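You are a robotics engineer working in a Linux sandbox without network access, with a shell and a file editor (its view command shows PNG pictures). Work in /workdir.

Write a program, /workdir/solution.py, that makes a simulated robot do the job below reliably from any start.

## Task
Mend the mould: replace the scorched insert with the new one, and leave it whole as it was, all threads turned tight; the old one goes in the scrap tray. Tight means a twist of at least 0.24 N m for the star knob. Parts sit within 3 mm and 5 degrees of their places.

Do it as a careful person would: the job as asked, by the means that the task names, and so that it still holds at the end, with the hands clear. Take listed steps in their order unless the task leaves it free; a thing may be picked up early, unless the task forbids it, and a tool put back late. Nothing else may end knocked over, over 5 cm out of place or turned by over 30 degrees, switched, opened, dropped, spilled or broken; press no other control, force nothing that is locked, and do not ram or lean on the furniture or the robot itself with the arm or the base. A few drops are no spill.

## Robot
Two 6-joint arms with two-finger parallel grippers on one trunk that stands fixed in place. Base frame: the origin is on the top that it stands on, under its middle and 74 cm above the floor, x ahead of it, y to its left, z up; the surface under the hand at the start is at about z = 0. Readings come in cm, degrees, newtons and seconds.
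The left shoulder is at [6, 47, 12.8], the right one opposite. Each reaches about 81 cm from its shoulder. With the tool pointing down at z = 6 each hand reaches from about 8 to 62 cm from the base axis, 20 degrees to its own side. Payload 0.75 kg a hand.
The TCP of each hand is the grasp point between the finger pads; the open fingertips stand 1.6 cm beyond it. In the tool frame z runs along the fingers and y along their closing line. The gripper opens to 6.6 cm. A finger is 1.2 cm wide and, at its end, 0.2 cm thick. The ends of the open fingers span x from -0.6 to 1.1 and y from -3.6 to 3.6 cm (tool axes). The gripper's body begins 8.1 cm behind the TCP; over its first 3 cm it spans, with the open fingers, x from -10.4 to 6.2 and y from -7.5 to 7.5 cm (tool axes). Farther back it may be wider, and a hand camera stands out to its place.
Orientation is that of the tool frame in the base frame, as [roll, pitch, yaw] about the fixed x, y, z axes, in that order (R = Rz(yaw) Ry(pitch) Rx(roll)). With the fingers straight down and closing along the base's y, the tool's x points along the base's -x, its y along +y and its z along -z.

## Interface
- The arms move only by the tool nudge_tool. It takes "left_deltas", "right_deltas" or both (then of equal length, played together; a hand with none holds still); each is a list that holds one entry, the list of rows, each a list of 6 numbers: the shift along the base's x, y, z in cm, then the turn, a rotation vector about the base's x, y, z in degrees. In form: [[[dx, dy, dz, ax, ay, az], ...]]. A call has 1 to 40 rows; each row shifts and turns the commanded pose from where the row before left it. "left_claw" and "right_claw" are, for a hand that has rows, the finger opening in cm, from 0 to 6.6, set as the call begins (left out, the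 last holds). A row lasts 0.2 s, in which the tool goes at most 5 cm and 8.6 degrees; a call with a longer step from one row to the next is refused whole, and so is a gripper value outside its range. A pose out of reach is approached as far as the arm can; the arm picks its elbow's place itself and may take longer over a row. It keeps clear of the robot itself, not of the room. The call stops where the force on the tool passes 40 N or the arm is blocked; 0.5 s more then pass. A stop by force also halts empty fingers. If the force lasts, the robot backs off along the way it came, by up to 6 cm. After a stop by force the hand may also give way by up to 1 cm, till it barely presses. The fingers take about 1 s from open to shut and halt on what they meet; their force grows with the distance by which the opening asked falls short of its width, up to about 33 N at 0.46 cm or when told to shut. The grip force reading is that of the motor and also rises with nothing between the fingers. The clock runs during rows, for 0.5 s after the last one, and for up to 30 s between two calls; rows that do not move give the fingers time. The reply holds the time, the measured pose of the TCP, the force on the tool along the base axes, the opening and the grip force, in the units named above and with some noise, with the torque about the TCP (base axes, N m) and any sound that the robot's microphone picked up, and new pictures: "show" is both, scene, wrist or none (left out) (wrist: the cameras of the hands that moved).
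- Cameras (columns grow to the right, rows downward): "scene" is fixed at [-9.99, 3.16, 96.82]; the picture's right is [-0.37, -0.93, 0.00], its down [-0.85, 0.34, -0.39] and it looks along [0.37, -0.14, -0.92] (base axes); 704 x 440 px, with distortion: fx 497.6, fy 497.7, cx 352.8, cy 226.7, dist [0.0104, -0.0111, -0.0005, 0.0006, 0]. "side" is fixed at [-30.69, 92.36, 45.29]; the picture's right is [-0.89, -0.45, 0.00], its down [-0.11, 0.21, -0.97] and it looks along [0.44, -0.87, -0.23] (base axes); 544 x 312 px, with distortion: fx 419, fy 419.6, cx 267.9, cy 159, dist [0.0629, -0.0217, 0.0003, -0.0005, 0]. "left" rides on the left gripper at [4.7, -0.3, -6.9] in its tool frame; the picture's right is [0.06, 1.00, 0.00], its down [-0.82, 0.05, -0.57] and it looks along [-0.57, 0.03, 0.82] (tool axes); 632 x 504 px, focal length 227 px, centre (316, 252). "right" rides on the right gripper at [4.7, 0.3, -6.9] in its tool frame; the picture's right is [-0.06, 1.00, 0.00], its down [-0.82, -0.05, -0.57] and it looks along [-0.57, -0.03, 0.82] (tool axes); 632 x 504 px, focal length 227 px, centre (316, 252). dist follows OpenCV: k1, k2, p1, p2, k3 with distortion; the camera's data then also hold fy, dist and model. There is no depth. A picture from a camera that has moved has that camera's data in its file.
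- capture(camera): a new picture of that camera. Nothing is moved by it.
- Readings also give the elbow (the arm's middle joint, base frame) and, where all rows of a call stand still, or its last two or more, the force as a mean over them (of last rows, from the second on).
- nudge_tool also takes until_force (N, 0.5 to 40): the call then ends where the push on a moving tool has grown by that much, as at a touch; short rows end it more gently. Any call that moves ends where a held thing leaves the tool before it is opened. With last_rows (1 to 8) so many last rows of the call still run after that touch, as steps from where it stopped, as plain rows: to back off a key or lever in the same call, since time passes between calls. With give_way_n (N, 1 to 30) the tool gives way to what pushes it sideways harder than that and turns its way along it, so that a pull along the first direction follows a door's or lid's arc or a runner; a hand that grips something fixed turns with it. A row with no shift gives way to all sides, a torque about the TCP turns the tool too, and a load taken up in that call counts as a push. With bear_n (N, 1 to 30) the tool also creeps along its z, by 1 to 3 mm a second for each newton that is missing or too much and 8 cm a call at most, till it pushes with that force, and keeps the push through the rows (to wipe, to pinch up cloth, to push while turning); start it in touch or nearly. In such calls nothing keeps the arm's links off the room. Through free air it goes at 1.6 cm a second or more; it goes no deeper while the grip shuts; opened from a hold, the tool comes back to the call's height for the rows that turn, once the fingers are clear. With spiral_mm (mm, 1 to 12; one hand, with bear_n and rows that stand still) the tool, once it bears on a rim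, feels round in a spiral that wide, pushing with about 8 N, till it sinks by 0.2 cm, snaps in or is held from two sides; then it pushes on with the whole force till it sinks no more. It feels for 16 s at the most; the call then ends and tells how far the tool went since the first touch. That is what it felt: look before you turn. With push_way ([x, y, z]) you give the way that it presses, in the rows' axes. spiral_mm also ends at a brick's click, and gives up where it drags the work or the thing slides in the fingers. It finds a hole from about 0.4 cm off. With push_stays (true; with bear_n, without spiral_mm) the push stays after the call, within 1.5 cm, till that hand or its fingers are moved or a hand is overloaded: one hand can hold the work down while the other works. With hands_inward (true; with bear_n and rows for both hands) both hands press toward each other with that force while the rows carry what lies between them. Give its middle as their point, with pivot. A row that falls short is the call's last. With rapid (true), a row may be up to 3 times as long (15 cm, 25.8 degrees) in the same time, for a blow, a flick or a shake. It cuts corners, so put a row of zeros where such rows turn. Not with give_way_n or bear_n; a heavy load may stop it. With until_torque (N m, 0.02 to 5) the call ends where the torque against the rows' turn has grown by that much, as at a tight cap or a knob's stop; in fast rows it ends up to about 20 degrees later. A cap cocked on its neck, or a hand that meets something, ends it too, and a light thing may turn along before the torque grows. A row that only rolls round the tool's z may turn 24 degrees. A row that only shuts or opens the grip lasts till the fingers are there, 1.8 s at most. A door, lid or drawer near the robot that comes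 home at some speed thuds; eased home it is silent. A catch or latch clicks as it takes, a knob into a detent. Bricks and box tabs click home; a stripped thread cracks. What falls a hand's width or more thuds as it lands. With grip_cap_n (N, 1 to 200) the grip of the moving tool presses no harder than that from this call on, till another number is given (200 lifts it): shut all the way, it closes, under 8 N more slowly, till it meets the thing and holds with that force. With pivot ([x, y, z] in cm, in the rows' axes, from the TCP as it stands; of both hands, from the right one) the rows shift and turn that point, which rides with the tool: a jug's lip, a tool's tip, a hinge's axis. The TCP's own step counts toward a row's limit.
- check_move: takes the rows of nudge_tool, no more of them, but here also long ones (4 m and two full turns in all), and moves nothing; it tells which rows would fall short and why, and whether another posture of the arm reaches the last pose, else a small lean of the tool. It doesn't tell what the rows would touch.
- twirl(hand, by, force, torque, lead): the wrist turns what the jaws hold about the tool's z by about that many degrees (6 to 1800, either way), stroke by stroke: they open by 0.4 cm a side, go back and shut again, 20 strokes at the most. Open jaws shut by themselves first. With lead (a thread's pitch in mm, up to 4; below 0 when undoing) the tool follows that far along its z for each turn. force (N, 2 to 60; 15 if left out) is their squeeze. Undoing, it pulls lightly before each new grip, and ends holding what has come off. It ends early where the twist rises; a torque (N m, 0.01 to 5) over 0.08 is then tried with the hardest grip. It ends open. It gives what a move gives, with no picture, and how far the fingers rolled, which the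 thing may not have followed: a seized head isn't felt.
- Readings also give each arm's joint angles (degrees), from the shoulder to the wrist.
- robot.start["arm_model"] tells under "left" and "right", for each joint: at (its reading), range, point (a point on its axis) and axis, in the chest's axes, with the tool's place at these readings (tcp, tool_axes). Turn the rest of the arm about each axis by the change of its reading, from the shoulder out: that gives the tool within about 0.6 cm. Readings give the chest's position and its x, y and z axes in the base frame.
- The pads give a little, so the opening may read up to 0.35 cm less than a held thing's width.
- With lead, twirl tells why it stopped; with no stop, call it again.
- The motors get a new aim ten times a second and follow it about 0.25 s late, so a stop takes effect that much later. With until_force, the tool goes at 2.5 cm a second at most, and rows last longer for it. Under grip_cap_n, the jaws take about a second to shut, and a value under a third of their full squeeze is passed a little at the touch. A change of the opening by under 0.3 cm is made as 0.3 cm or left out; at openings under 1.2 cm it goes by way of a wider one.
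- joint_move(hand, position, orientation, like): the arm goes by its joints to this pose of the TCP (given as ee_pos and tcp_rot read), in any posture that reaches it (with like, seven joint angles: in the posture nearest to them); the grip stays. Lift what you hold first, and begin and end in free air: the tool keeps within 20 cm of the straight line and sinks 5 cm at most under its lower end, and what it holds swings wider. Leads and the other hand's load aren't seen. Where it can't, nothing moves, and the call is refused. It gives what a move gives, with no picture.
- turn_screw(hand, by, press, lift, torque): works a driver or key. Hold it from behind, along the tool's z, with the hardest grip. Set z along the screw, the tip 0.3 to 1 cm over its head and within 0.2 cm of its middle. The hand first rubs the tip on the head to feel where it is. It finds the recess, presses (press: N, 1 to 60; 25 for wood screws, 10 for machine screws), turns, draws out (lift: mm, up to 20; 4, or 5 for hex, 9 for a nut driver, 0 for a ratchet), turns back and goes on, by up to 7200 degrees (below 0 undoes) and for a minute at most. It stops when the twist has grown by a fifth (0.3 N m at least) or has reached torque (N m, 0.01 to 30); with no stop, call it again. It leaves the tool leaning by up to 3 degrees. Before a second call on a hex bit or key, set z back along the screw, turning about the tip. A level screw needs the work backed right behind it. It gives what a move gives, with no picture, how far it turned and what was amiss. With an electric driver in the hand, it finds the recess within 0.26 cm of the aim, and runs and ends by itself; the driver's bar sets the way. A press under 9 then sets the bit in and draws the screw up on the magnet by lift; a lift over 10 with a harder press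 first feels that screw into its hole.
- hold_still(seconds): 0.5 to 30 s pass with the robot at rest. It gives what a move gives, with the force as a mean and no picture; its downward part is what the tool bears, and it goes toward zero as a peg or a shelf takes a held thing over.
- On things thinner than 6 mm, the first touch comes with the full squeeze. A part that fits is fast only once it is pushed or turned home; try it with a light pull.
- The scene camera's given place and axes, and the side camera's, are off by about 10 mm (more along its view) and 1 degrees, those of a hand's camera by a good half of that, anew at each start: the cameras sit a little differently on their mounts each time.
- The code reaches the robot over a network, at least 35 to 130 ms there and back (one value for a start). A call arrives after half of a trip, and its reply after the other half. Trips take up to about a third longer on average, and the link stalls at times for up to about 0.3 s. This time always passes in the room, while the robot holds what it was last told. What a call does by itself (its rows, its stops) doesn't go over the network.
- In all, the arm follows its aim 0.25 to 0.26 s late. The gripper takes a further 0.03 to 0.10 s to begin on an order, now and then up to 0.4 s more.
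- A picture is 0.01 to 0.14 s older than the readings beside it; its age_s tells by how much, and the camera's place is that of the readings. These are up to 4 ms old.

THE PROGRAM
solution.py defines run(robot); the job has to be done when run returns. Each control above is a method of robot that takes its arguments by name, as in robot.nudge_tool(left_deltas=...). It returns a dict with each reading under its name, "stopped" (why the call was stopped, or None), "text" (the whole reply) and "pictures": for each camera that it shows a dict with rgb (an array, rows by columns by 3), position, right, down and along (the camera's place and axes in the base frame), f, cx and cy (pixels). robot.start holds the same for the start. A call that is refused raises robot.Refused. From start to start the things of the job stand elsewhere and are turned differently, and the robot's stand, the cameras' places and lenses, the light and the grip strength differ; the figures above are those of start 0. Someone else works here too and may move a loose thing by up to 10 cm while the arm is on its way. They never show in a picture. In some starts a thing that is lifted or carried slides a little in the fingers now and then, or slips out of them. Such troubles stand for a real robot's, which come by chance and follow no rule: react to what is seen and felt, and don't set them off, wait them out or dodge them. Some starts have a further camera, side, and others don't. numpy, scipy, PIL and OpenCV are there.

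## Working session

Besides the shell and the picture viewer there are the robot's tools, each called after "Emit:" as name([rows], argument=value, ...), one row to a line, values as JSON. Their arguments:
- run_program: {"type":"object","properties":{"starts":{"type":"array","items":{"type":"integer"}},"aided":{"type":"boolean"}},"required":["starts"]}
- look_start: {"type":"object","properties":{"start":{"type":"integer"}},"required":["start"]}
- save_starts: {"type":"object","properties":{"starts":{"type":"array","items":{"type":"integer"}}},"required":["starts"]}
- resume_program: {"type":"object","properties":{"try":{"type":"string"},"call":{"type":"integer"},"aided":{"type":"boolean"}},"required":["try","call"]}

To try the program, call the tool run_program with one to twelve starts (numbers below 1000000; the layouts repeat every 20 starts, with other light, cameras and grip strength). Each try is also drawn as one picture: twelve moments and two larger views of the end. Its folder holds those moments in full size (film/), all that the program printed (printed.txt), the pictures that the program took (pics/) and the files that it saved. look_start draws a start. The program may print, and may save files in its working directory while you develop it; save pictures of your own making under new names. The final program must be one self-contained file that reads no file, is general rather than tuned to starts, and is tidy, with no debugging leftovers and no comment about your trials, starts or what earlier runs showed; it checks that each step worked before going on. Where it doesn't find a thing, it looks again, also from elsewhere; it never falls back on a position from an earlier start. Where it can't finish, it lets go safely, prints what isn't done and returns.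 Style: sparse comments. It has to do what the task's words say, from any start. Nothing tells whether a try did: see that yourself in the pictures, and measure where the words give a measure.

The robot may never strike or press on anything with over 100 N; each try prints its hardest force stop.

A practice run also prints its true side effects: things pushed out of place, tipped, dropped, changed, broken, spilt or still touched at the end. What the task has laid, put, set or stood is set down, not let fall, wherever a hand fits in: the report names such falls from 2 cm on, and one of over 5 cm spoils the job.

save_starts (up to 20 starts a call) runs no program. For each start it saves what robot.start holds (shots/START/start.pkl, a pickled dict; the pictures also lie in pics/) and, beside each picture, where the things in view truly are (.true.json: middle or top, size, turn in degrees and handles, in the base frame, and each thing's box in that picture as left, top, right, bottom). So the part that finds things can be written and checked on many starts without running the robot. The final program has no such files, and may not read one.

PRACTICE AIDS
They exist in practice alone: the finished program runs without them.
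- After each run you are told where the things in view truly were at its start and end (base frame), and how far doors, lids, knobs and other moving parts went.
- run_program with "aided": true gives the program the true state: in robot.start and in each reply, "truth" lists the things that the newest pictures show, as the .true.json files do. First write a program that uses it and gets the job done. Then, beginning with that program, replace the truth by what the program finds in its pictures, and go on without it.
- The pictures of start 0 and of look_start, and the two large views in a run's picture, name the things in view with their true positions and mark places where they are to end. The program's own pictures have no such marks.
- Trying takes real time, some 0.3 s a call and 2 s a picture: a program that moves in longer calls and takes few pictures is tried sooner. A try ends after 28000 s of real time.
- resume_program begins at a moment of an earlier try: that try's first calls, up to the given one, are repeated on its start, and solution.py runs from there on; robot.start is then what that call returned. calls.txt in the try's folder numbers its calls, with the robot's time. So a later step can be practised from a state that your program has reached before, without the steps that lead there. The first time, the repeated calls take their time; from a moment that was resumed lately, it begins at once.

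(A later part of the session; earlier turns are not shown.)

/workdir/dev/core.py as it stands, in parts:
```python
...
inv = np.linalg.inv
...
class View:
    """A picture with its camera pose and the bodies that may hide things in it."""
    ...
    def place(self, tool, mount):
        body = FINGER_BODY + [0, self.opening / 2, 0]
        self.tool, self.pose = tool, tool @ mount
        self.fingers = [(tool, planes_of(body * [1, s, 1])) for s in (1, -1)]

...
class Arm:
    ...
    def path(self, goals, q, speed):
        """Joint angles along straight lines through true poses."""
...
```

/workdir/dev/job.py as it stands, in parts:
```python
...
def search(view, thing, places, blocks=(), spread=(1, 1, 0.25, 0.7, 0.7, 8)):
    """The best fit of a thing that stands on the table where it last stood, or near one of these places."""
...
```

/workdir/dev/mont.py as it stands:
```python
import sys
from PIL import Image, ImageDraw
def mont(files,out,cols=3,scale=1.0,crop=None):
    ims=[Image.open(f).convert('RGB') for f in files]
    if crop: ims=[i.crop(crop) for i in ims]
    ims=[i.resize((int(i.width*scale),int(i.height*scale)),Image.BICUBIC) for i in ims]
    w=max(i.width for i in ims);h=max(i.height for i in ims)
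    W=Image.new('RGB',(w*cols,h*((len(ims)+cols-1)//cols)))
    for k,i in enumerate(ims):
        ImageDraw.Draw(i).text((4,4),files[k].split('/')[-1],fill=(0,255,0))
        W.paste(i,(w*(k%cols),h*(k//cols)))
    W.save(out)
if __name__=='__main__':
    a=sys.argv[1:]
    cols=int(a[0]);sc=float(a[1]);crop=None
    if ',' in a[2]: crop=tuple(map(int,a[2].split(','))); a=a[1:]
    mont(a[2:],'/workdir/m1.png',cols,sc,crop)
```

View /workdir/m1.png

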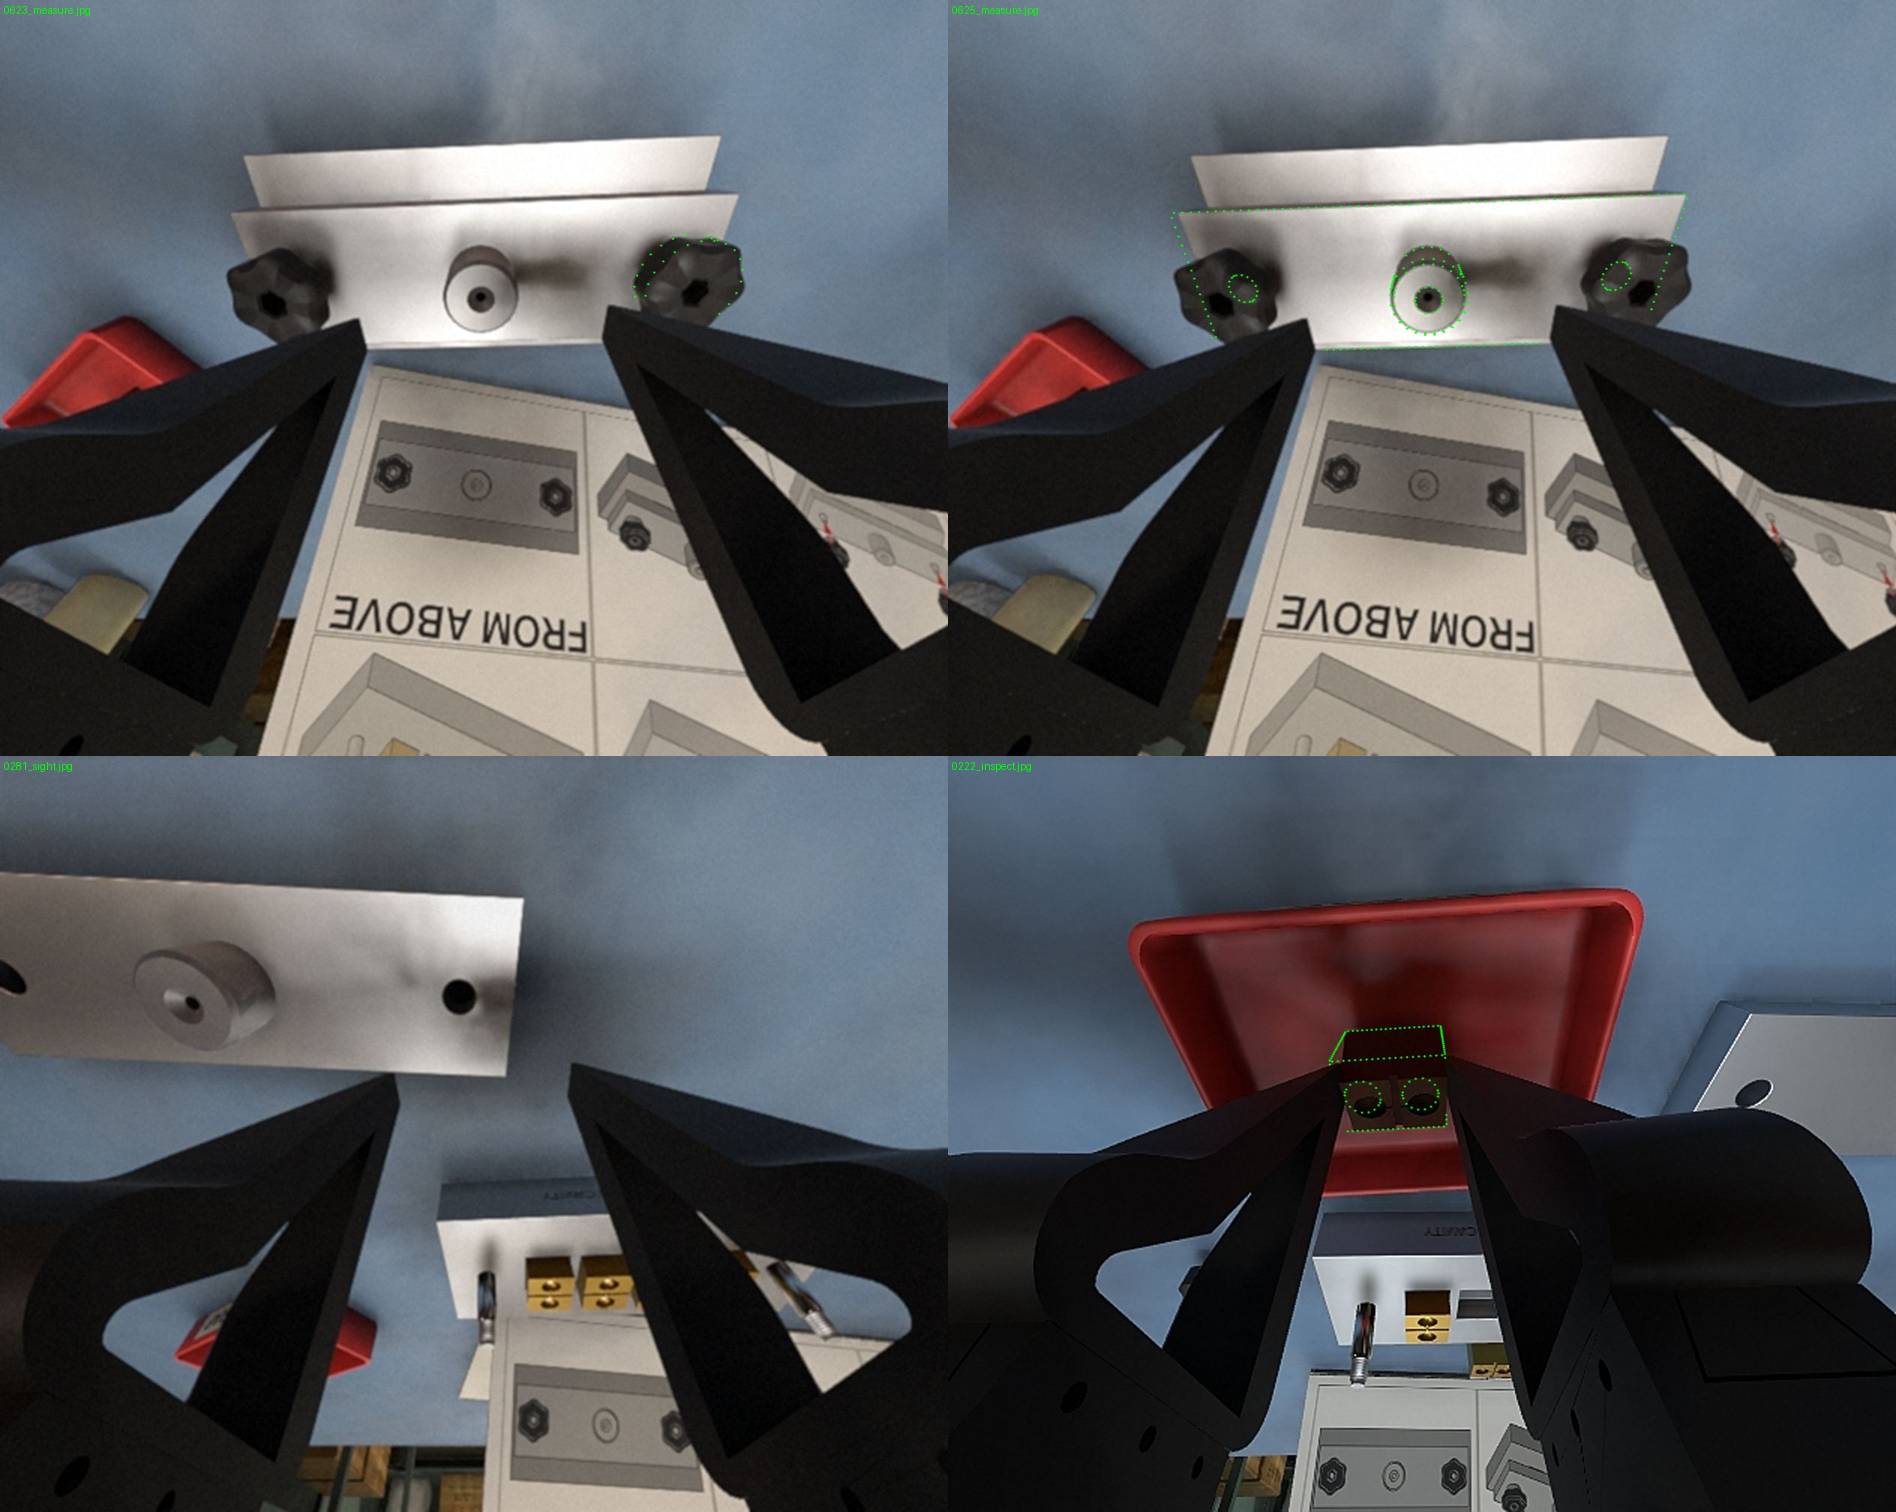

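```bash
cd /workdir; awk '$1>=205 && $1<=232 || /true-fit/ && p {print; p=1; next} {p=0}' runs/021_start76/log.txt | cut -c1-220; sed -n '/ 28[01] /,/ 29[0-9] /p' runs/021_start75/log.txt | cut -c1-200 | head -40
```

```text
 205   391   feel right 1 [ 0.01  0.04  0.15 -0.2   0.1   0.  ] z 4.71 res 2.36 F [ 0.9   1.33 -4.93]
 206   392   feel right 1 [ 0.01  0.05 -0.12 -0.1   0.1   0.  ] z 4.74 res 2.44 F [ 2.26  5.45 -4.05]
 207   394   feel right 1 [ 0.03  0.01 -0.28 -0.2   0.1   0.  ] z 4.88 res 3.80 F [ 3.11  6.32 -5.15]
 208   395   feel right 1 [ 0.04 -0.02 -0.45 -0.1   0.1   0.  ] z 5.01 res 5.32 F [ 3.45  6.45 -6.6 ]
 209   396   feel right 1 [ 0.02 -0.02 -0.54 -0.1   0.1   0.1 ] z 5.22 res 6.58 F [ 2.57  4.94 -8.22]
 210   397   feel right 1 [-0.05 -0.16 -0.41 -0.5   0.3   0.11] z 5.65 res 3.07 F [ 0.62  0.73 -5.78]
 211   398   feel right 1 [-0.07 -0.19 -0.43 -0.4   0.3   0.11] z 5.93 res 2.41 F [ 0.97  2.16 -4.76]
 212   399 inspect right scorched insert [-0.13  0.    2.88] [-0.12 -0.17  0.09] 0.51 130
      true-fit [0.03 0.01 0.  ] true [25.9, 2.3, 4.3] yaw -90.00 tilt 0 fit tilt 0.62 mould [26.   3.9] -0.00
 212   399 travel right [26.01  2.32  5.98] [12.67 -1.56  7.48] yaw 3.90 z 7.89 0 [ 7.89  8.39 46.42  9.39]
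 214   405 sight right scrap tray [13.   -1.34 -0.07 -0.36 -0.48 94.41] 0.67 89
      true-fit [-0.04  0.11  0.07] true [12.8, -1.3, 1.4] yaw -86.00 tilt 0 fit tilt 0.53 mould [26.   3.9] -0.00
 215   406 inspect right scorched insert [ 0.07 -0.07  3.22] [-0.1   1.11  0.4 ] 0.36 133
      true-fit [ 0.14  0.02 -0.73] true [12.5, -2.0, 4.1] yaw -179.00 tilt 19 fit tilt 1.67 mould [26.   3.9] -0.00
 217   409 sight right scrap tray [12.97 -1.29 -0.02 -0.29 -0.49 94.48] 0.66 87
      true-fit [-0.    0.07  0.02] true [12.8, -1.3, 1.4] yaw -86.00 tilt 0 fit tilt 0.50 mould [26.   3.9] -0.00
 218   410   feel right -1 [ 0.   -0.01  0.03  0.1   0.01  0.  ] z 5.04 res -0.28 F [0.44 1.28 1.96]
 219   411   feel right -1 [ 0.02 -0.02  0.    0.1   0.01  0.  ] z 4.81 res -0.02 F [0.5  1.29 2.22]
 220   413   feel right -1 [ 0.   -0.06  0.01  0.1   0.01  0.  ] z 4.62 res -0.40 F [0.41 1.81 1.96]
 221   414   feel right -1 [-0.01 -0.06  0.18  0.1   0.01  0.  ] z 4.59 res 5.98 F [-0.63 -2.47  7.23]
 222   415 inspect right scorched insert [ 0.02 -0.06  3.35] [-0.33 -0.23  0.48] 0.28 133
      true-fit [ 0.2   0.03 -0.54] true [13.0, -1.4, 1.9] yaw -178.00 tilt 17 fit tilt 1.71 mould [26.   3.9] -0.00
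 222   415 lower scorched insert 1.19 0.40
 229   422 sight right scrap tray [13.09 -1.33 -0.06 -0.26 -0.64 93.97] 0.71 128
      true-fit [-0.12  0.1   0.06] true [12.8, -1.3, 1.4] yaw -86.00 tilt 0 fit tilt 0.62 mould [26.   3.9] -0.00
 230   423 sight right scorched insert [13.42 -1.2   0.56  0.88 -1.38  3.11] 0.62 154
      true-fit [-0.14 -0.01 -0.16] true [13.1, -1.3, 1.6] yaw -178.00 tilt 0 fit tilt 1.63 mould [26.   3.9] -0.00
 230   423 ===== 6 fit_new real 480.28
 230   423 grasp left new insert [35.72  4.62  2.95] -2.22 0.00 3.00 -1 -3.46
 231   425 travel right [12.92 -1.41 12.97] [ 18. -33.  20.] yaw 30.00 z 12.97 0 [12.97 31.85 13.97 14.47]
 232   428 travel left [17.73 33.29 19.99] [35.72  4.62  9.95] yaw -2.22 z 9.95 0 [ 9.95 10.45 10.95 11.45]
 281   504 sight right top plate False 0.00 0
 281   504 trouble the top plate is not where it was
 284   508 travel right [13.71 -2.36 11.16] [12. -8. 28.] yaw -0.00 z 11.16 0 [11.16 11.66 12.16 12.66]
 286   511 glimpse right [ 0.39 -0.16  0.14 -0.41  3.2   0.33] change [ 0.16 -0.07 -0.01 -0.85  0.39  0.81] 0.50 415
 286   511 find top plate 0.55 270
 286   511 travel right [12.19 -8.04 27.73] [ 7.95 -7.92 13.7 ] yaw -37.91 z 13.70 0 [13.7  14.2  79.43 15.2 ]
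 288   518 glimpse right [ 0.42 -0.48  0.28 -0.86  3.31 -0.43] change [ 0.03 -0.32  0.13 -0.45  0.1  -0.76] 0.51 179
 288   518 travel right [ 8.02 -7.98 13.61] [ 10.56 -14.34  13.7 ] yaw 82.09 z 13.61 1 [41.55 81.69 14.61 15.11]
 290   524 glimpse right [ 0.36 -0.34  0.14 -0.38  3.15 -0.68] change [-0.03 -0.18 -0.01  0.03 -0.05 -1.01] 0.39 514
```

```bash
cd /workdir; grep -h -A1 "examine" runs/021_start7[456]/log.txt | cut -c1-200 | head -40; grep -h -A1 "measure top plate\|measure new" runs/021_*/log.txt | cut -c1-200; ls runs/021_start75/v/*examine.jpg; python3 dev/mont.py 1 0.5 runs/021_start75/v/0292_examine.jpg runs/021_start75/v/0639_examine.jpg
```

```text
 625   946 examine top plate [25.47 -5.92  5.7 ] [  25.65   -5.96    3.75   -2.19   -0.99 -179.08] 1.54 0.34 724
      true-fit [ 0.04  0.03 -0.  ] true [26.2, -5.9, 5.6] yaw -89.00 tilt 0 fit tilt 1.54 mould [26.2 -5.9] 1.00
--
 292   530 examine top plate [ 11.11 -10.38   1.7 ] [ 11.23 -10.56  -0.04  -0.36   1.59 173.92] 1.07 0.34 915
      true-fit [-0.05 -0.02 -0.01] true [11.0, -10.8, 1.8] yaw -97.00 tilt 0 fit tilt 1.07 mould [26.  4.] -0.00
--
 639  1066 examine top plate [25.98  4.45  6.4 ] [26.18  4.29  3.68 -0.83  0.78  0.07] 1.14 0.29 679
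      true-fit [-0.22  0.14  0.08] true [25.9, 4.0, 5.6] yaw -90.00 tilt 0 fit tilt 1.14 mould [25.9  4. ] -0.00
--
 678  1198 examine top plate [25.98  4.45  6.4 ] [ 25.96   4.16   3.72   2.5    1.58 179.92] 1.88 0.28 674
      true-fit [-0.04  0.25  0.03] true [25.9, 4.0, 5.6] yaw -90.00 tilt 0 fit tilt 1.88 mould [25.9  4. ] -0.00
--
 717  1330 examine top plate [25.98  4.45  6.4 ] [25.95  4.11  3.74 -1.14  2.09 -0.03] 2.38 0.27 670
      true-fit [-0.04  0.3   0.01] true [25.9, 4.0, 5.6] yaw -90.00 tilt 0 fit tilt 2.38 mould [25.9  4. ] -0.00
--
 756  1462 examine top plate [25.98  4.45  6.4 ] [  26.05    4.13    3.72   -2.02   -0.98 -179.8 ] 1.43 0.26 678
      true-fit [-0.11  0.3   0.03] true [25.9, 4.0, 5.6] yaw -90.00 tilt 0 fit tilt 1.43 mould [25.9  4. ] -0.00
--
 795  1599 examine top plate [25.98  4.45  6.4 ] [  26.09    4.1     3.74   -1.89   -1.15 -179.84] 1.41 0.26 673
      true-fit [-0.15  0.33  0.01] true [25.9, 4.0, 5.6] yaw -90.00 tilt 0 fit tilt 1.41 mould [25.9  4. ] -0.00
--
 834  1735 examine top plate [25.98  4.45  6.4 ] [25.99  4.07  3.77 -1.02  3.23  0.11] 3.39 0.26 676
      true-fit [-0.11  0.35 -0.02] true [25.9, 4.0, 5.6] yaw -90.00 tilt 0 fit tilt 3.39 mould [25.9  4. ] -0.00
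--
 591   964 examine top plate [26.3   4.19  5.48] [26.2   4.21  3.95 -0.71  0.48 -0.1 ] 0.86 0.43 673
      true-fit [-0.09 -0.2  -0.2 ] true [25.9, 4.2, 5.6] yaw -89.00 tilt 0 fit tilt 0.86 mould [25.9  4.2] 1.00
 267   466 measure new insert [ 0.01  0.08 -0.01  0.7  -0.1  -0.32] 0.59 118 [0.59 0.22]
      true-fit [-0.01 -0.07  0.01] true [31.1, -2.3, 2.6] yaw -90.00 tilt 0 fit tilt 0.71 mould [31.1 -0.9] -0.00
--
 303   514 measure top plate [-0.01 -0.04 -0.02  0.11  0.   -0.03] 0.57 259 [0.57 0.5 ]
      true-fit [ 0.01  0.04 -0.03] true [31.1, -0.9, 5.6] yaw -90.00 tilt 0 fit tilt 0.11 mould [31.1 -0.9] -0.00
--
 606   955 measure top plate [ 0.09 -0.02  0.13  0.08 -2.11  0.07] 0.52 246 [0.52 0.52]
      true-fit [-0.02  0.02 -0.18] true [31.1, -1.1, 5.6] yaw -90.00 tilt 0 fit tilt 2.11 mould [31.1 -1.1] -0.00
--
 268   448 measure new insert [-0.    0.09 -0.03  0.69  0.68 -0.13] 0.61 118 [0.61 0.22]
      true-fit [-0.04 -0.07  0.03] true [26.2, -7.3, 2.6] yaw 91.00 tilt 0 fit tilt 0.97 mould [26.2 -5.9] 1.00
--
 312   502 measure top plate [ 0.03 -0.03 -0.02  0.11 -0.16  0.29] 0.55 251 [0.55 0.53]
      true-fit [-0.02  0.04 -0.03] true [26.2, -5.9, 5.6] yaw -89.00 tilt 0 fit tilt 0.19 mould [26.2 -5.9] 1.00
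--
 612   922 measure top plate [ 0.07  0.07  0.3   0.38 -2.37  0.27] 0.48 245 [0.48 0.47]
      true-fit [ 0.01 -0.06 -0.35] true [26.2, -5.9, 5.6] yaw -89.00 tilt 0 fit tilt 2.40 mould [26.2 -5.9] 1.00
--
 630   986 measure top plate [ 0.08  0.01  0.15 -0.07 -2.19  0.2 ] 0.50 244 [0.5 0.5]
      true-fit [-0.01 -0.02 -0.2 ] true [26.2, -5.9, 5.6] yaw -89.00 tilt 0 fit tilt 2.19 mould [26.2 -5.9] 1.00
--
 274   491 measure new insert [-0.01 -0.1  -0.24  0.18  0.39  0.69] 0.39 116 [0.39 0.28]
      true-fit [0.   0.1  0.24] true [26.0, 2.6, 2.6] yaw -89.00 tilt 0 fit tilt 0.43 mould [26.  4.] -0.00
--
 339   622 measure top plate [ 0.01 -0.   -0.06  0.11  0.34 -0.11] 0.50 250 [0.5  0.43]
      true-fit [-0.02  0.01  0.01] true [26.0, 4.0, 5.6] yaw -90.00 tilt 0 fit tilt 0.36 mould [26.  4.] -0.00
--
 625  1032 measure top plate [ 0.1  -0.04  0.3  -0.42 -2.94 -0.06] 0.42 241 [0.42 0.41]
      true-fit [-0.    0.02 -0.35] true [25.9, 4.0, 5.6] yaw -90.00 tilt 0 fit tilt 2.97 mould [25.9  4. ] -0.00
--
 267   474 measure new insert [-0.01 -0.04 -0.02 -0.72 -0.33  0.16] 0.64 118 [0.64 0.32]
      true-fit [0.02 0.12 0.02] true [26.0, 2.6, 2.6] yaw -90.00 tilt 0 fit tilt 0.79 mould [26.   3.9] -0.00
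--
 303   525 measure top plate [ 0.    0.04 -0.03  0.07  0.14 -0.14] 0.59 254 [0.59 0.59]
      true-fit [-0.01  0.07 -0.02] true [26.0, 4.0, 5.6] yaw -90.00 tilt 0 fit tilt 0.15 mould [26.   3.9] -0.00
--
 577   930 measure top plate [ 0.09  0.08  0.46  0.28 -3.09  0.09] 0.52 240 [0.52 0.5 ]
      true-fit [ 0.01 -0.07 -0.51] true [25.9, 4.2, 5.6] yaw -89.00 tilt 0 fit tilt 3.10 mould [25.9  4.2] 1.00
--
 596  1001 measure top plate [ 0.04  0.02  0.09 -0.01 -0.99  0.01] 0.54 315 [0.54 0.54]
      true-fit [-0.01 -0.02 -0.14] true [25.9, 4.2, 5.6] yaw -89.00 tilt 0 fit tilt 0.99 mould [25.9  4.2] 1.00
runs/021_start75/v/0292_examine.jpg
runs/021_start75/v/0639_examine.jpg
runs/021_start75/v/0678_examine.jpg
runs/021_start75/v/0717_examine.jpg
runs/021_start75/v/0756_examine.jpg
runs/021_start75/v/0795_examine.jpg
runs/021_start75/v/0834_examine.jpg
```

View /workdir/m1.png

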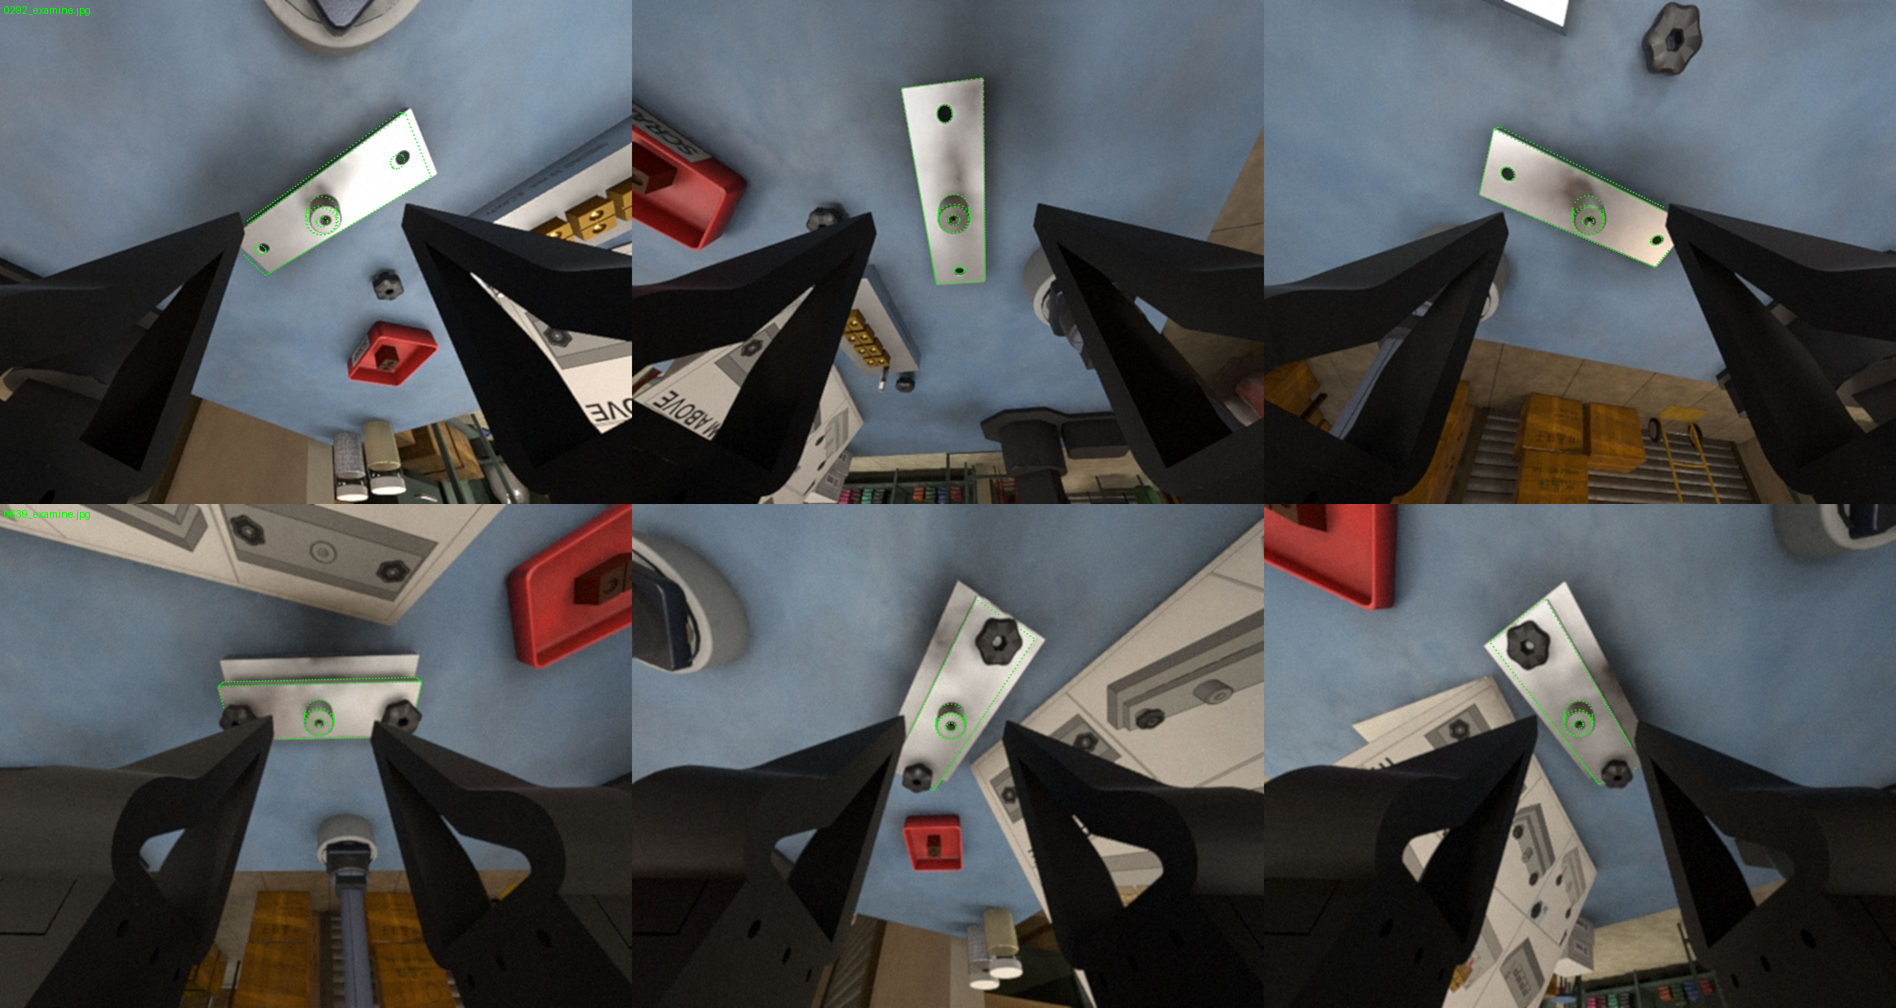

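```bash
cd /workdir; sed -n '/^ 312 /,/^ 340 /p' runs/021_start74/log.txt | cut -c1-200 | head -60; sed -n '/^ 240 /,/^ 275 /p' runs/021_start75/log.txt | cut -c1-200 
```

```text
 312   502 locate right [ 0.08  0.21 -0.09 -2.24 -4.17 -1.06] change [ 0.04 -0.03  0.   -0.03 -0.22 -0.35] 0.61 117
 312   502 measure top plate [ 0.03 -0.03 -0.02  0.11 -0.16  0.29] 0.55 251 [0.55 0.53]
      true-fit [-0.02  0.04 -0.03] true [26.2, -5.9, 5.6] yaw -89.00 tilt 0 fit tilt 0.19 mould [26.2 -5.9] 1.00
 312   502 ===== 8 run_on real 563.98
 312   502 grasp left star knob [25.94  9.4   2.35] -7.36 0.00 3.10 -1 -3.47
 313   504 travel right [25.88 -6.06 12.51] [ 18. -33.  20.] yaw 30.00 z 12.51 0 [12.51 13.01 13.51 14.01]
 314   507 travel left [17.8  33.33 19.96] [25.94  9.4   9.35] yaw -7.36 z 9.35 0 [ 9.35  9.85 10.35 10.85]
 316   511 sight left star knob [25.89  9.36  0.06 -0.01 -0.04 -7.66] 0.63 89
      true-fit [ 0.23 -0.07 -0.01] true [26.3, 9.3, 1.2] yaw 22.00 tilt 0 fit tilt 0.04 mould [26.2 -5.9] 1.00
 316   511 settled left 0 [-0.07  0.14 -0.24  0.22  0.02 -0.48]
 318   513 sight left star knob [20.21 10.22  0.07  0.   -0.04 -9.21] 0.71 74
      true-fit [ 0.12  0.07 -0.02] true [20.5, 10.2, 1.2] yaw 20.00 tilt 0 fit tilt 0.04 mould [26.2 -5.9] 1.00
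 318   513 grasp left star knob [20.21 10.22  2.35] -9.21 0.00 3.10 -1 -3.47
 319   516 travel left [25.76  9.34  5.36] [20.21 10.22  9.35] yaw -9.21 z 5.36 0 [5.36 5.86 6.36 6.86]
 321   518 sight left star knob [20.12 10.35  0.08  0.03 -0.   -9.24] 0.64 89
      true-fit [ 0.22 -0.05 -0.03] true [20.5, 10.2, 1.2] yaw 20.00 tilt 0 fit tilt 0.03 mould [26.2 -5.9] 1.00
 321   518 settled left 0 [-0.05  0.25  0.22 -0.29 -0.17 -0.08]
 323   520 sight left star knob [20.15 10.36  0.09  0.09  0.01 -9.14] 0.62 99
      true-fit [ 0.19 -0.06 -0.04] true [20.5, 10.2, 1.2] yaw 20.00 tilt 0 fit tilt 0.09 mould [26.2 -5.9] 1.00
 323   520 settled left 0 [ 0.09  0.06  0.06 -0.18 -0.09  0.13]
 325   522 sight left star knob [20.21 10.36  0.03  0.01 -0.08 -9.03] 0.61 100
      true-fit [ 0.13 -0.06  0.02] true [20.5, 10.2, 1.2] yaw 20.00 tilt 0 fit tilt 0.08 mould [26.2 -5.9] 1.00
 326   524 settled left 1 [ 0.05 -0.03  0.05  0.15  0.07  0.05]
 329   526 inspect left star knob [-0.04  0.    2.22] [-0.15  0.31  0.45] 0.59 79
      true-fit [ 0.16 -0.12  0.04] true [20.5, 10.3, 2.5] yaw 20.00 tilt 0 fit tilt 0.47 mould [26.2 -5.9] 1.00
 329   526 travel left [20.14 10.52  3.52] [25.7   1.52  9.82] yaw -26.60 z 9.47 0 [ 9.47  9.97 10.48 10.97]
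 331   530 inspect left star knob [-0.08  0.02  2.24] [-0.29 -0.16  0.47] 0.65 77
      true-fit [ 0.02 -0.15  0.02] true [26.0, 1.4, 8.4] yaw 3.00 tilt 1 fit tilt 0.46 mould [26.2 -5.9] 1.00
 331   530 locate left [-0.23 -0.27 -0.19  1.35 -2.56 -0.66] change [-0.01 -0.08  0.13 -0.03 -0.11 -0.85] 0.60 250
 335   535 settled left 4 [-0.08 -0.09 -0.12  0.27  0.16 -0.15]
 336   536 inspect left star knob [-0.24 -0.02  2.39] [-0.24 -0.69  8.63] 0.64 72
      true-fit [ 0.02 -0.11 -0.18] true [26.3, 1.4, 7.5] yaw -4.00 tilt 1 fit tilt 0.73 mould [26.2 -5.9] 1.00
 336   536 locate left [-0.28 -0.3  -0.17  1.48 -2.44 -0.57] change [-0.05 -0.03  0.02  0.13  0.12  0.09] 0.58 246
 336   536 trouble the star knob has slid in the fingers
 337   537 put left star knob [26.    9.5   0.    0.    0.   -8.63] 0.00
 337   537 travel left [25.81  1.54 10.42] [25.79  9.52  3.89] yaw -0.00 z 9.65 0 [ 9.65 10.15 10.65 11.15]
 339   540 inspect left star knob [-0.22 -0.02  2.37] [-0.21 -0.48  8.59] 0.56 74
      true-fit [ 0.27 -0.06 -0.14] true [26.5, 9.2, 2.6] yaw 21.00 tilt 1 fit tilt 0.26 mould [26.2 -5.9] 1.00
 340   542 settled left 1 [-0.12  0.06 -0.08  0.26  0.04  0.08]
```

```bash
cd /workdir; cat > dev/lg.py <<'EOF'
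import sys,glob
d=glob.glob('/workdir/runs/*%s*'%sys.argv[1])[-1];a,b=int(sys.argv[2]),int(sys.argv[3]);on=False
skip=sys.argv[4].split(',') if len(sys.argv)>4 else []
for l in open(d+'/log.txt'):
    w=l.split()
    if w and w[0].isdigit(): on=a<=int(w[0])<=b; hide=len(w)>2 and w[2] in skip
    if on and not hide and not (w and w[0] in skip): print(l.rstrip()[:190])
EOF
python3 dev/lg.py 021_start75 238 275;  python3 dev/lg.py 021_start75 308 340
```

```text
 238   430 settled left 2 [ 0.01  0.    0.06  0.03 -0.19  0.06]
 241   433 inspect left new insert [0.   0.01 2.99] [ -2.66   0.68 179.82] 0.40 131
      true-fit [-0.23 -0.13  0.08] true [15.6, 13.0, 2.1] yaw -31.00 tilt 1 fit tilt 1.25 mould [26.  4.] -0.00
 241   433 travel left [15.74 13.4   3.8 ] [26.01  2.96 10.49] yaw -89.42 z 7.99 0 [7.99 8.49 9.01 9.49]
 243   438 inspect left new insert [-0.08  0.04  3.12] [ -1.3    0.96 179.74] 0.51 133
      true-fit [-0.02  0.12  0.17] true [26.0, 2.7, 8.4] yaw -90.00 tilt 1 fit tilt 1.15 mould [26.  4.] -0.00
 243   438 locate left [-0.18  0.11 -0.07 -0.91 -0.94  1.63] change [-0.01  0.01 -0.   -0.25  0.7   0.05] 0.40 316
 245   441 settled left 2 [-0.05  0.04  0.03  0.13  0.06  0.04]
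 246   442 inspect left new insert [-0.05  0.03  3.09] [ -0.77   0.87 179.73] 0.47 132
      true-fit [-0.04  0.12  0.19] true [26.0, 2.7, 5.9] yaw -90.00 tilt 1 fit tilt 0.21 mould [26.  4.] -0.00
 246   442 locate left [-0.17  0.14 -0.04 -0.91 -0.71  1.52] change [ 0.01  0.03  0.03 -0.01  0.24 -0.11] 0.41 325
 247   443 settled left 1 [ 0.02 -0.12  0.05  0.1  -0.03  0.14]
 248   444 inspect left new insert [-0.06  0.03  3.12] [ -0.36   0.94 179.82] 0.42 132
      true-fit [-0.07  0.08  0.21] true [25.9, 2.8, 4.3] yaw -90.00 tilt 0 fit tilt 0.16 mould [26.  4.] -0.00
 248   444 locate left [-0.17  0.13 -0.01 -1.06 -0.54  1.51] change [ 0.   -0.02  0.03 -0.14  0.16 -0.01] 0.44 333
 253   449 settled left 5 [ 0.02 -0.04  0.02  0.08 -0.05  0.14]
 254   450   feel left -1 [ 0.   -0.02  0.06  0.1   0.    0.  ] z 5.97 res 0.11 F [ 0.9  -1.62  1.99]
 255   452   feel left -1 [-0.07  0.11 -0.06  0.2   0.1   0.  ] z 5.65 res -0.25 F [ 0.8  -1.62  1.61]
 256   453   feel left -1 [-0.05  0.05  0.08  0.2   0.1   0.  ] z 5.59 res 5.84 F [ 1.51 -1.89  7.84]
 257   454 inspect left new insert [-0.1   0.04  3.11] [ -2.3    0.87 179.68] 0.41 133
      true-fit [-0.03  0.12  0.13] true [25.9, 2.8, 3.8] yaw -90.00 tilt 0 fit tilt 1.12 mould [26.  4.] -0.00
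 257   454 lower new insert 2.45 1.40
 258   455   feel left 1 [ 0.    0.01 -0.01  0.1   0.    0.  ] z 5.78 res 0.75 F [-0.63  1.62 -5.22]
 259   456   feel left 1 [ 0.   -0.03 -0.03  0.2   0.1   0.  ] z 5.96 res 1.40 F [-0.54  1.55 -5.84]
 260   457   feel left 1 [ 0.05 -0.05 -0.05  0.2   0.1   0.  ] z 6.14 res 1.30 F [-0.74  2.01 -5.88]
 260   457 settled left 0 [ 0.02 -0.06 -0.02  0.92 -0.18 -0.01]
 261   458 inspect left new insert [-0.06  0.03  3.13] [ -0.69   0.78 179.9 ] 0.41 132
      true-fit [-0.09  0.07  0.14] true [25.9, 2.7, 4.4] yaw -90.00 tilt 1 fit tilt 0.15 mould [26.  4.] -0.00
 261   458 locate left [-0.18  0.15 -0.02 -0.97 -0.52  1.38] change [-0.02  0.02 -0.01  0.08  0.02 -0.13] 0.44 328
 262   460 settled left 1 [-0.01 -0.04 -0.13 -0.09 -0.09 -0.05]
 263   461   feel left -1 [-0.02 -0.02 -0.09  0.1   0.    0.  ] z 5.97 res -1.02 F [-0.04  0.31  0.28]
 264   462   feel left -1 [ 0.01 -0.02 -0.04  0.1   0.    0.  ] z 5.82 res -0.10 F [ 0.85 -2.6   2.  ]
 265   463   feel left -1 [-0.01 -0.01  0.01  0.    0.    0.  ] z 5.67 res -0.25 F [ 1.09 -2.31  1.8 ]
 266   464   feel left -1 [-0.02 -0.01  0.12  0.1   0.    0.  ] z 5.58 res 7.02 F [-0.21  0.3   8.31]
 267   465 inspect left new insert [-0.05  0.02  3.1 ] [   0.48   -0.64 -179.94] 0.36 133
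      true-fit [0.02 0.05 0.12] true [26.0, 2.7, 3.8] yaw -90.00 tilt 1 fit tilt 0.37 mould [26.  4.] -0.00
 267   465 lower new insert 2.47 1.40
 269   485 spiral 1.20
 274   491 locate left [-0.18  0.16 -0.01 -1.05 -0.62  1.47] change [ 0.    0.01  0.   -0.07 -0.1   0.09] 0.43 407
 274   491 measure new insert [-0.01 -0.1  -0.24  0.18  0.39  0.69] 0.39 116 [0.39 0.28]
      true-fit [0.   0.1  0.24] true [26.0, 2.6, 2.6] yaw -89.00 tilt 0 fit tilt 0.43 mould [26.  4.] -0.00
 274   491 ===== 7 close_mould real 556.51
 274   491 grasp right top plate [14.04 -2.37  3.3 ] -0.36 0.00 2.70 -1 -3.20
 275   493 travel left [26.04  2.77  7.01] [18. 33. 20.] yaw -30.00 z 8.86 0 [ 8.86  9.35  9.85 10.35]
 310   588 settled right 5 [-0.03 -0.01  0.04 -0.13  0.05 -0.06]
 311   589 inspect right top plate [0.12 0.01 3.22] [-0.4   1.29 -0.24] 0.51 278
      true-fit [-0.12 -0.01 -0.02] true [25.9, 4.0, 8.3] yaw -90.00 tilt 1 fit tilt 0.18 mould [26.  4.] -0.00
 311   589 locate right [ 0.25 -0.02  0.08  0.29  3.24 -0.07] change [-0.01  0.02 -0.02  0.05 -0.02 -0.06] 0.65 77
 311   589 settled right 0 [-0.01 -0.03  0.05 -0.22  0.08 -0.02]
 312   591   feel right -1 [-0.04  0.07 -0.11  0.1  -0.1   0.  ] z 9.37 res -4.02 F [ 4.07 10.76 -2.73]
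 313   592   feel right -1 [-0.07  0.04 -0.    0.1   0.    0.  ] z 9.28 res -2.90 F [ 2.27  6.1  -3.11]
 314   593   feel right -1 [-0.06  0.1   0.12  0.21 -0.2   0.1 ] z 9.20 res -1.64 F [ 1.73  4.18 -2.45]
 315   594   feel right -1 [-0.08  0.09  0.04  0.11 -0.2   0.1 ] z 8.92 res -1.02 F [ 1.43  3.35 -2.11]
 316   596   feel right -1 [-0.09  0.07 -0.07  0.21 -0.2   0.1 ] z 8.61 res -0.63 F [ 1.24  3.94 -1.6 ]
 317   597   feel right -1 [-0.09  0.08  0.08  0.21 -0.2   0.2 ] z 8.56 res -0.32 F [-1.02 -4.36 -3.74]
 318   598   feel right -1 [-0.08  0.1   0.06  0.01 -0.2   0.2 ] z 8.34 res 0.45 F [-1.3  -3.23 -2.68]
 319   599   feel right -1 [-0.05  0.15  0.15  0.21 -0.3   0.2 ] z 8.23 res 5.19 F [0.78 3.34 3.99]
 320   600 inspect right top plate [ 0.12 -0.    3.22] [-0.17  1.16 -0.23] 0.48 279
      true-fit [-0.07 -0.09  0.05] true [25.9, 4.1, 6.9] yaw -90.00 tilt 1 fit tilt 0.54 mould [26.  4.] -0.00
 320   600 lower top plate 4.95 3.80
 321   601   feel right 1 [-0.04 -0.02  0.06 -0.11  0.2  -0.1 ] z 8.49 res -2.35 F [-1.78 -5.7  -6.57]
 322   602   feel right 1 [-0.03 -0.02 -0.12 -0.01  0.2  -0.1 ] z 8.51 res 0.23 F [ 2.74  7.65 -5.15]
 323   604   feel right 1 [-0.03 -0.01  0.16 -0.11  0.1  -0.1 ] z 8.99 res 0.46 F [-0.56 -2.77 -8.51]
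 325   606 settled right 2 [ 0.06 -0.08 -0.04 -0.18 -0.2  -0.01]
 326   607 inspect right top plate [ 0.12 -0.    3.22] [-0.13  1.07 -0.22] 0.48 279
      true-fit [-0.1  -0.04  0.06] true [25.9, 4.0, 7.2] yaw -90.00 tilt 0 fit tilt 0.18 mould [26.  4.] -0.00
 326   607 locate right [ 0.21 -0.04  0.09  0.25  3.25 -0.11] change [-0.03 -0.02  0.01 -0.04  0.01 -0.04] 0.64 77
 326   607 settled right 0 [ 0.03 -0.02 -0.01 -0.11 -0.12  0.03]
 327   608   feel right -1 [ 0.04 -0.07  0.01 -0.09 -0.2   0.1 ] z 8.34 res -3.45 F [ 2.99  8.81 -2.98]
 328   610   feel right -1 [ 0.01 -0.09  0.11 -0.09 -0.1   0.1 ] z 8.24 res -1.56 F [ 0.03  0.97 -3.45]
 329   611   feel right -1 [-0.03 -0.07 -0.34  0.01 -0.1   0.1 ] z 7.59 res -1.34 F [ 1.8   7.03 -1.55]
 330   612   feel right -1 [-0.03 -0.07 -0.18  0.01 -0.1   0.1 ] z 7.55 res -0.30 F [-0.71 -2.2  -3.07]
 331   613   feel right -1 [ 0.03 -0.07 -0.08  0.11 -0.2   0.2 ] z 7.45 res 0.35 F [ 0.6   1.33 -1.41]
 332   614   feel right -1 [ 0.02 -0.07 -0.16 -0.09 -0.    0.1 ] z 7.17 res -0.11 F [-1.24 -4.33 -3.43]
 333   616   feel right -1 [ 0.03 -0.07 -0.13 -0.2   0.1  -0.  ] z 7.00 res 1.79 F [-1.18 -3.81 -1.38]
 334   617   feel right -1 [ 0.04 -0.03  0.05 -0.    0.1   0.  ] z 6.98 res 10.08 F [1.79 5.72 9.46]
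 334   617 lower top plate 3.73 3.80
 339   622 locate right [ 0.25 -0.04  0.09  0.36  3.1   0.25] change [ 0.04  0.   -0.    0.11 -0.15  0.36] 0.58 144
 339   622 measure top plate [ 0.01 -0.   -0.06  0.11  0.34 -0.11] 0.50 250 [0.5  0.43]
      true-fit [-0.02  0.01  0.01] true [26.0, 4.0, 5.6] yaw -90.00 tilt 0 fit tilt 0.36 mould [26.  4.] -0.00
 339   622 ===== 8 run_on real 709.31
 339   622 grasp left star knob [25.87 19.92  2.35] -13.36 0.00 3.10 -1 -3.48
 340   626 travel right [26.06  4.52 12.67] [ 18. -33.  20.] yaw 30.00 z 12.67 0 [12.67 13.17 13.67 14.17]
```

```bash
cd /workdir; cat > dev/off.py <<'EOF'
import sys;sys.path.insert(0,'/workdir/dev')
import core,job,pickle,glob,dbg,drive,time
from job import *
class A: pass
def view_of(d):
    P=d['pose'];v=View(dict(rgb=cv2.imdecode(d['jpg'],1),f=d['f'],cx=d['centre'][0]+.5,cy=d['centre'][1]+.5,right=P[:3,0],down=P[:3,1],along=P[:3,2],position=P[:3,3]))
    v.opening=d['opening'];v.arm=A();v.arm.bare=d['bare'];v.place(d['tool'],inv(d['tool'])@P);v.truth=d.get('truth');return v
def load(f): return pickle.load(open(f,'rb'))
EOF
cat > dev/t3.py <<'EOF'
from off import *
# list in-hand slides: inspect lines whose true tilt differs from the fitted
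import re
for d in sorted(glob.glob('/workdir/runs/02*')):
    L=open(d+'/log.txt').read().split('\n')
    for a,b in zip(L,L[1:]):
        if ' inspect ' in a and 'true-fit' in b:
            m=re.search(r'true-fit \[(.*?)\].*tilt (\d+) fit tilt ([\d.]+)',b);e=np.array(m[1].split(),float)
            if int(m[2])>3 or float(m[3])>3 or abs(e[2])>.25: print(d[-7:],a[:100],'|',e,m[2],m[3])
EOF
cd dev; python3 t3.py
```

```text
start76  215   406 inspect right scorched insert [ 0.07 -0.07  3.22] [-0.1   1.11  0.4 ] 0.36 133 | [ 0.14  0.02 -0.73] 19 1.67
start76  222   415 inspect right scorched insert [ 0.02 -0.06  3.35] [-0.33 -0.23  0.48] 0.28 133 | [ 0.2   0.03 -0.54] 17 1.71
```

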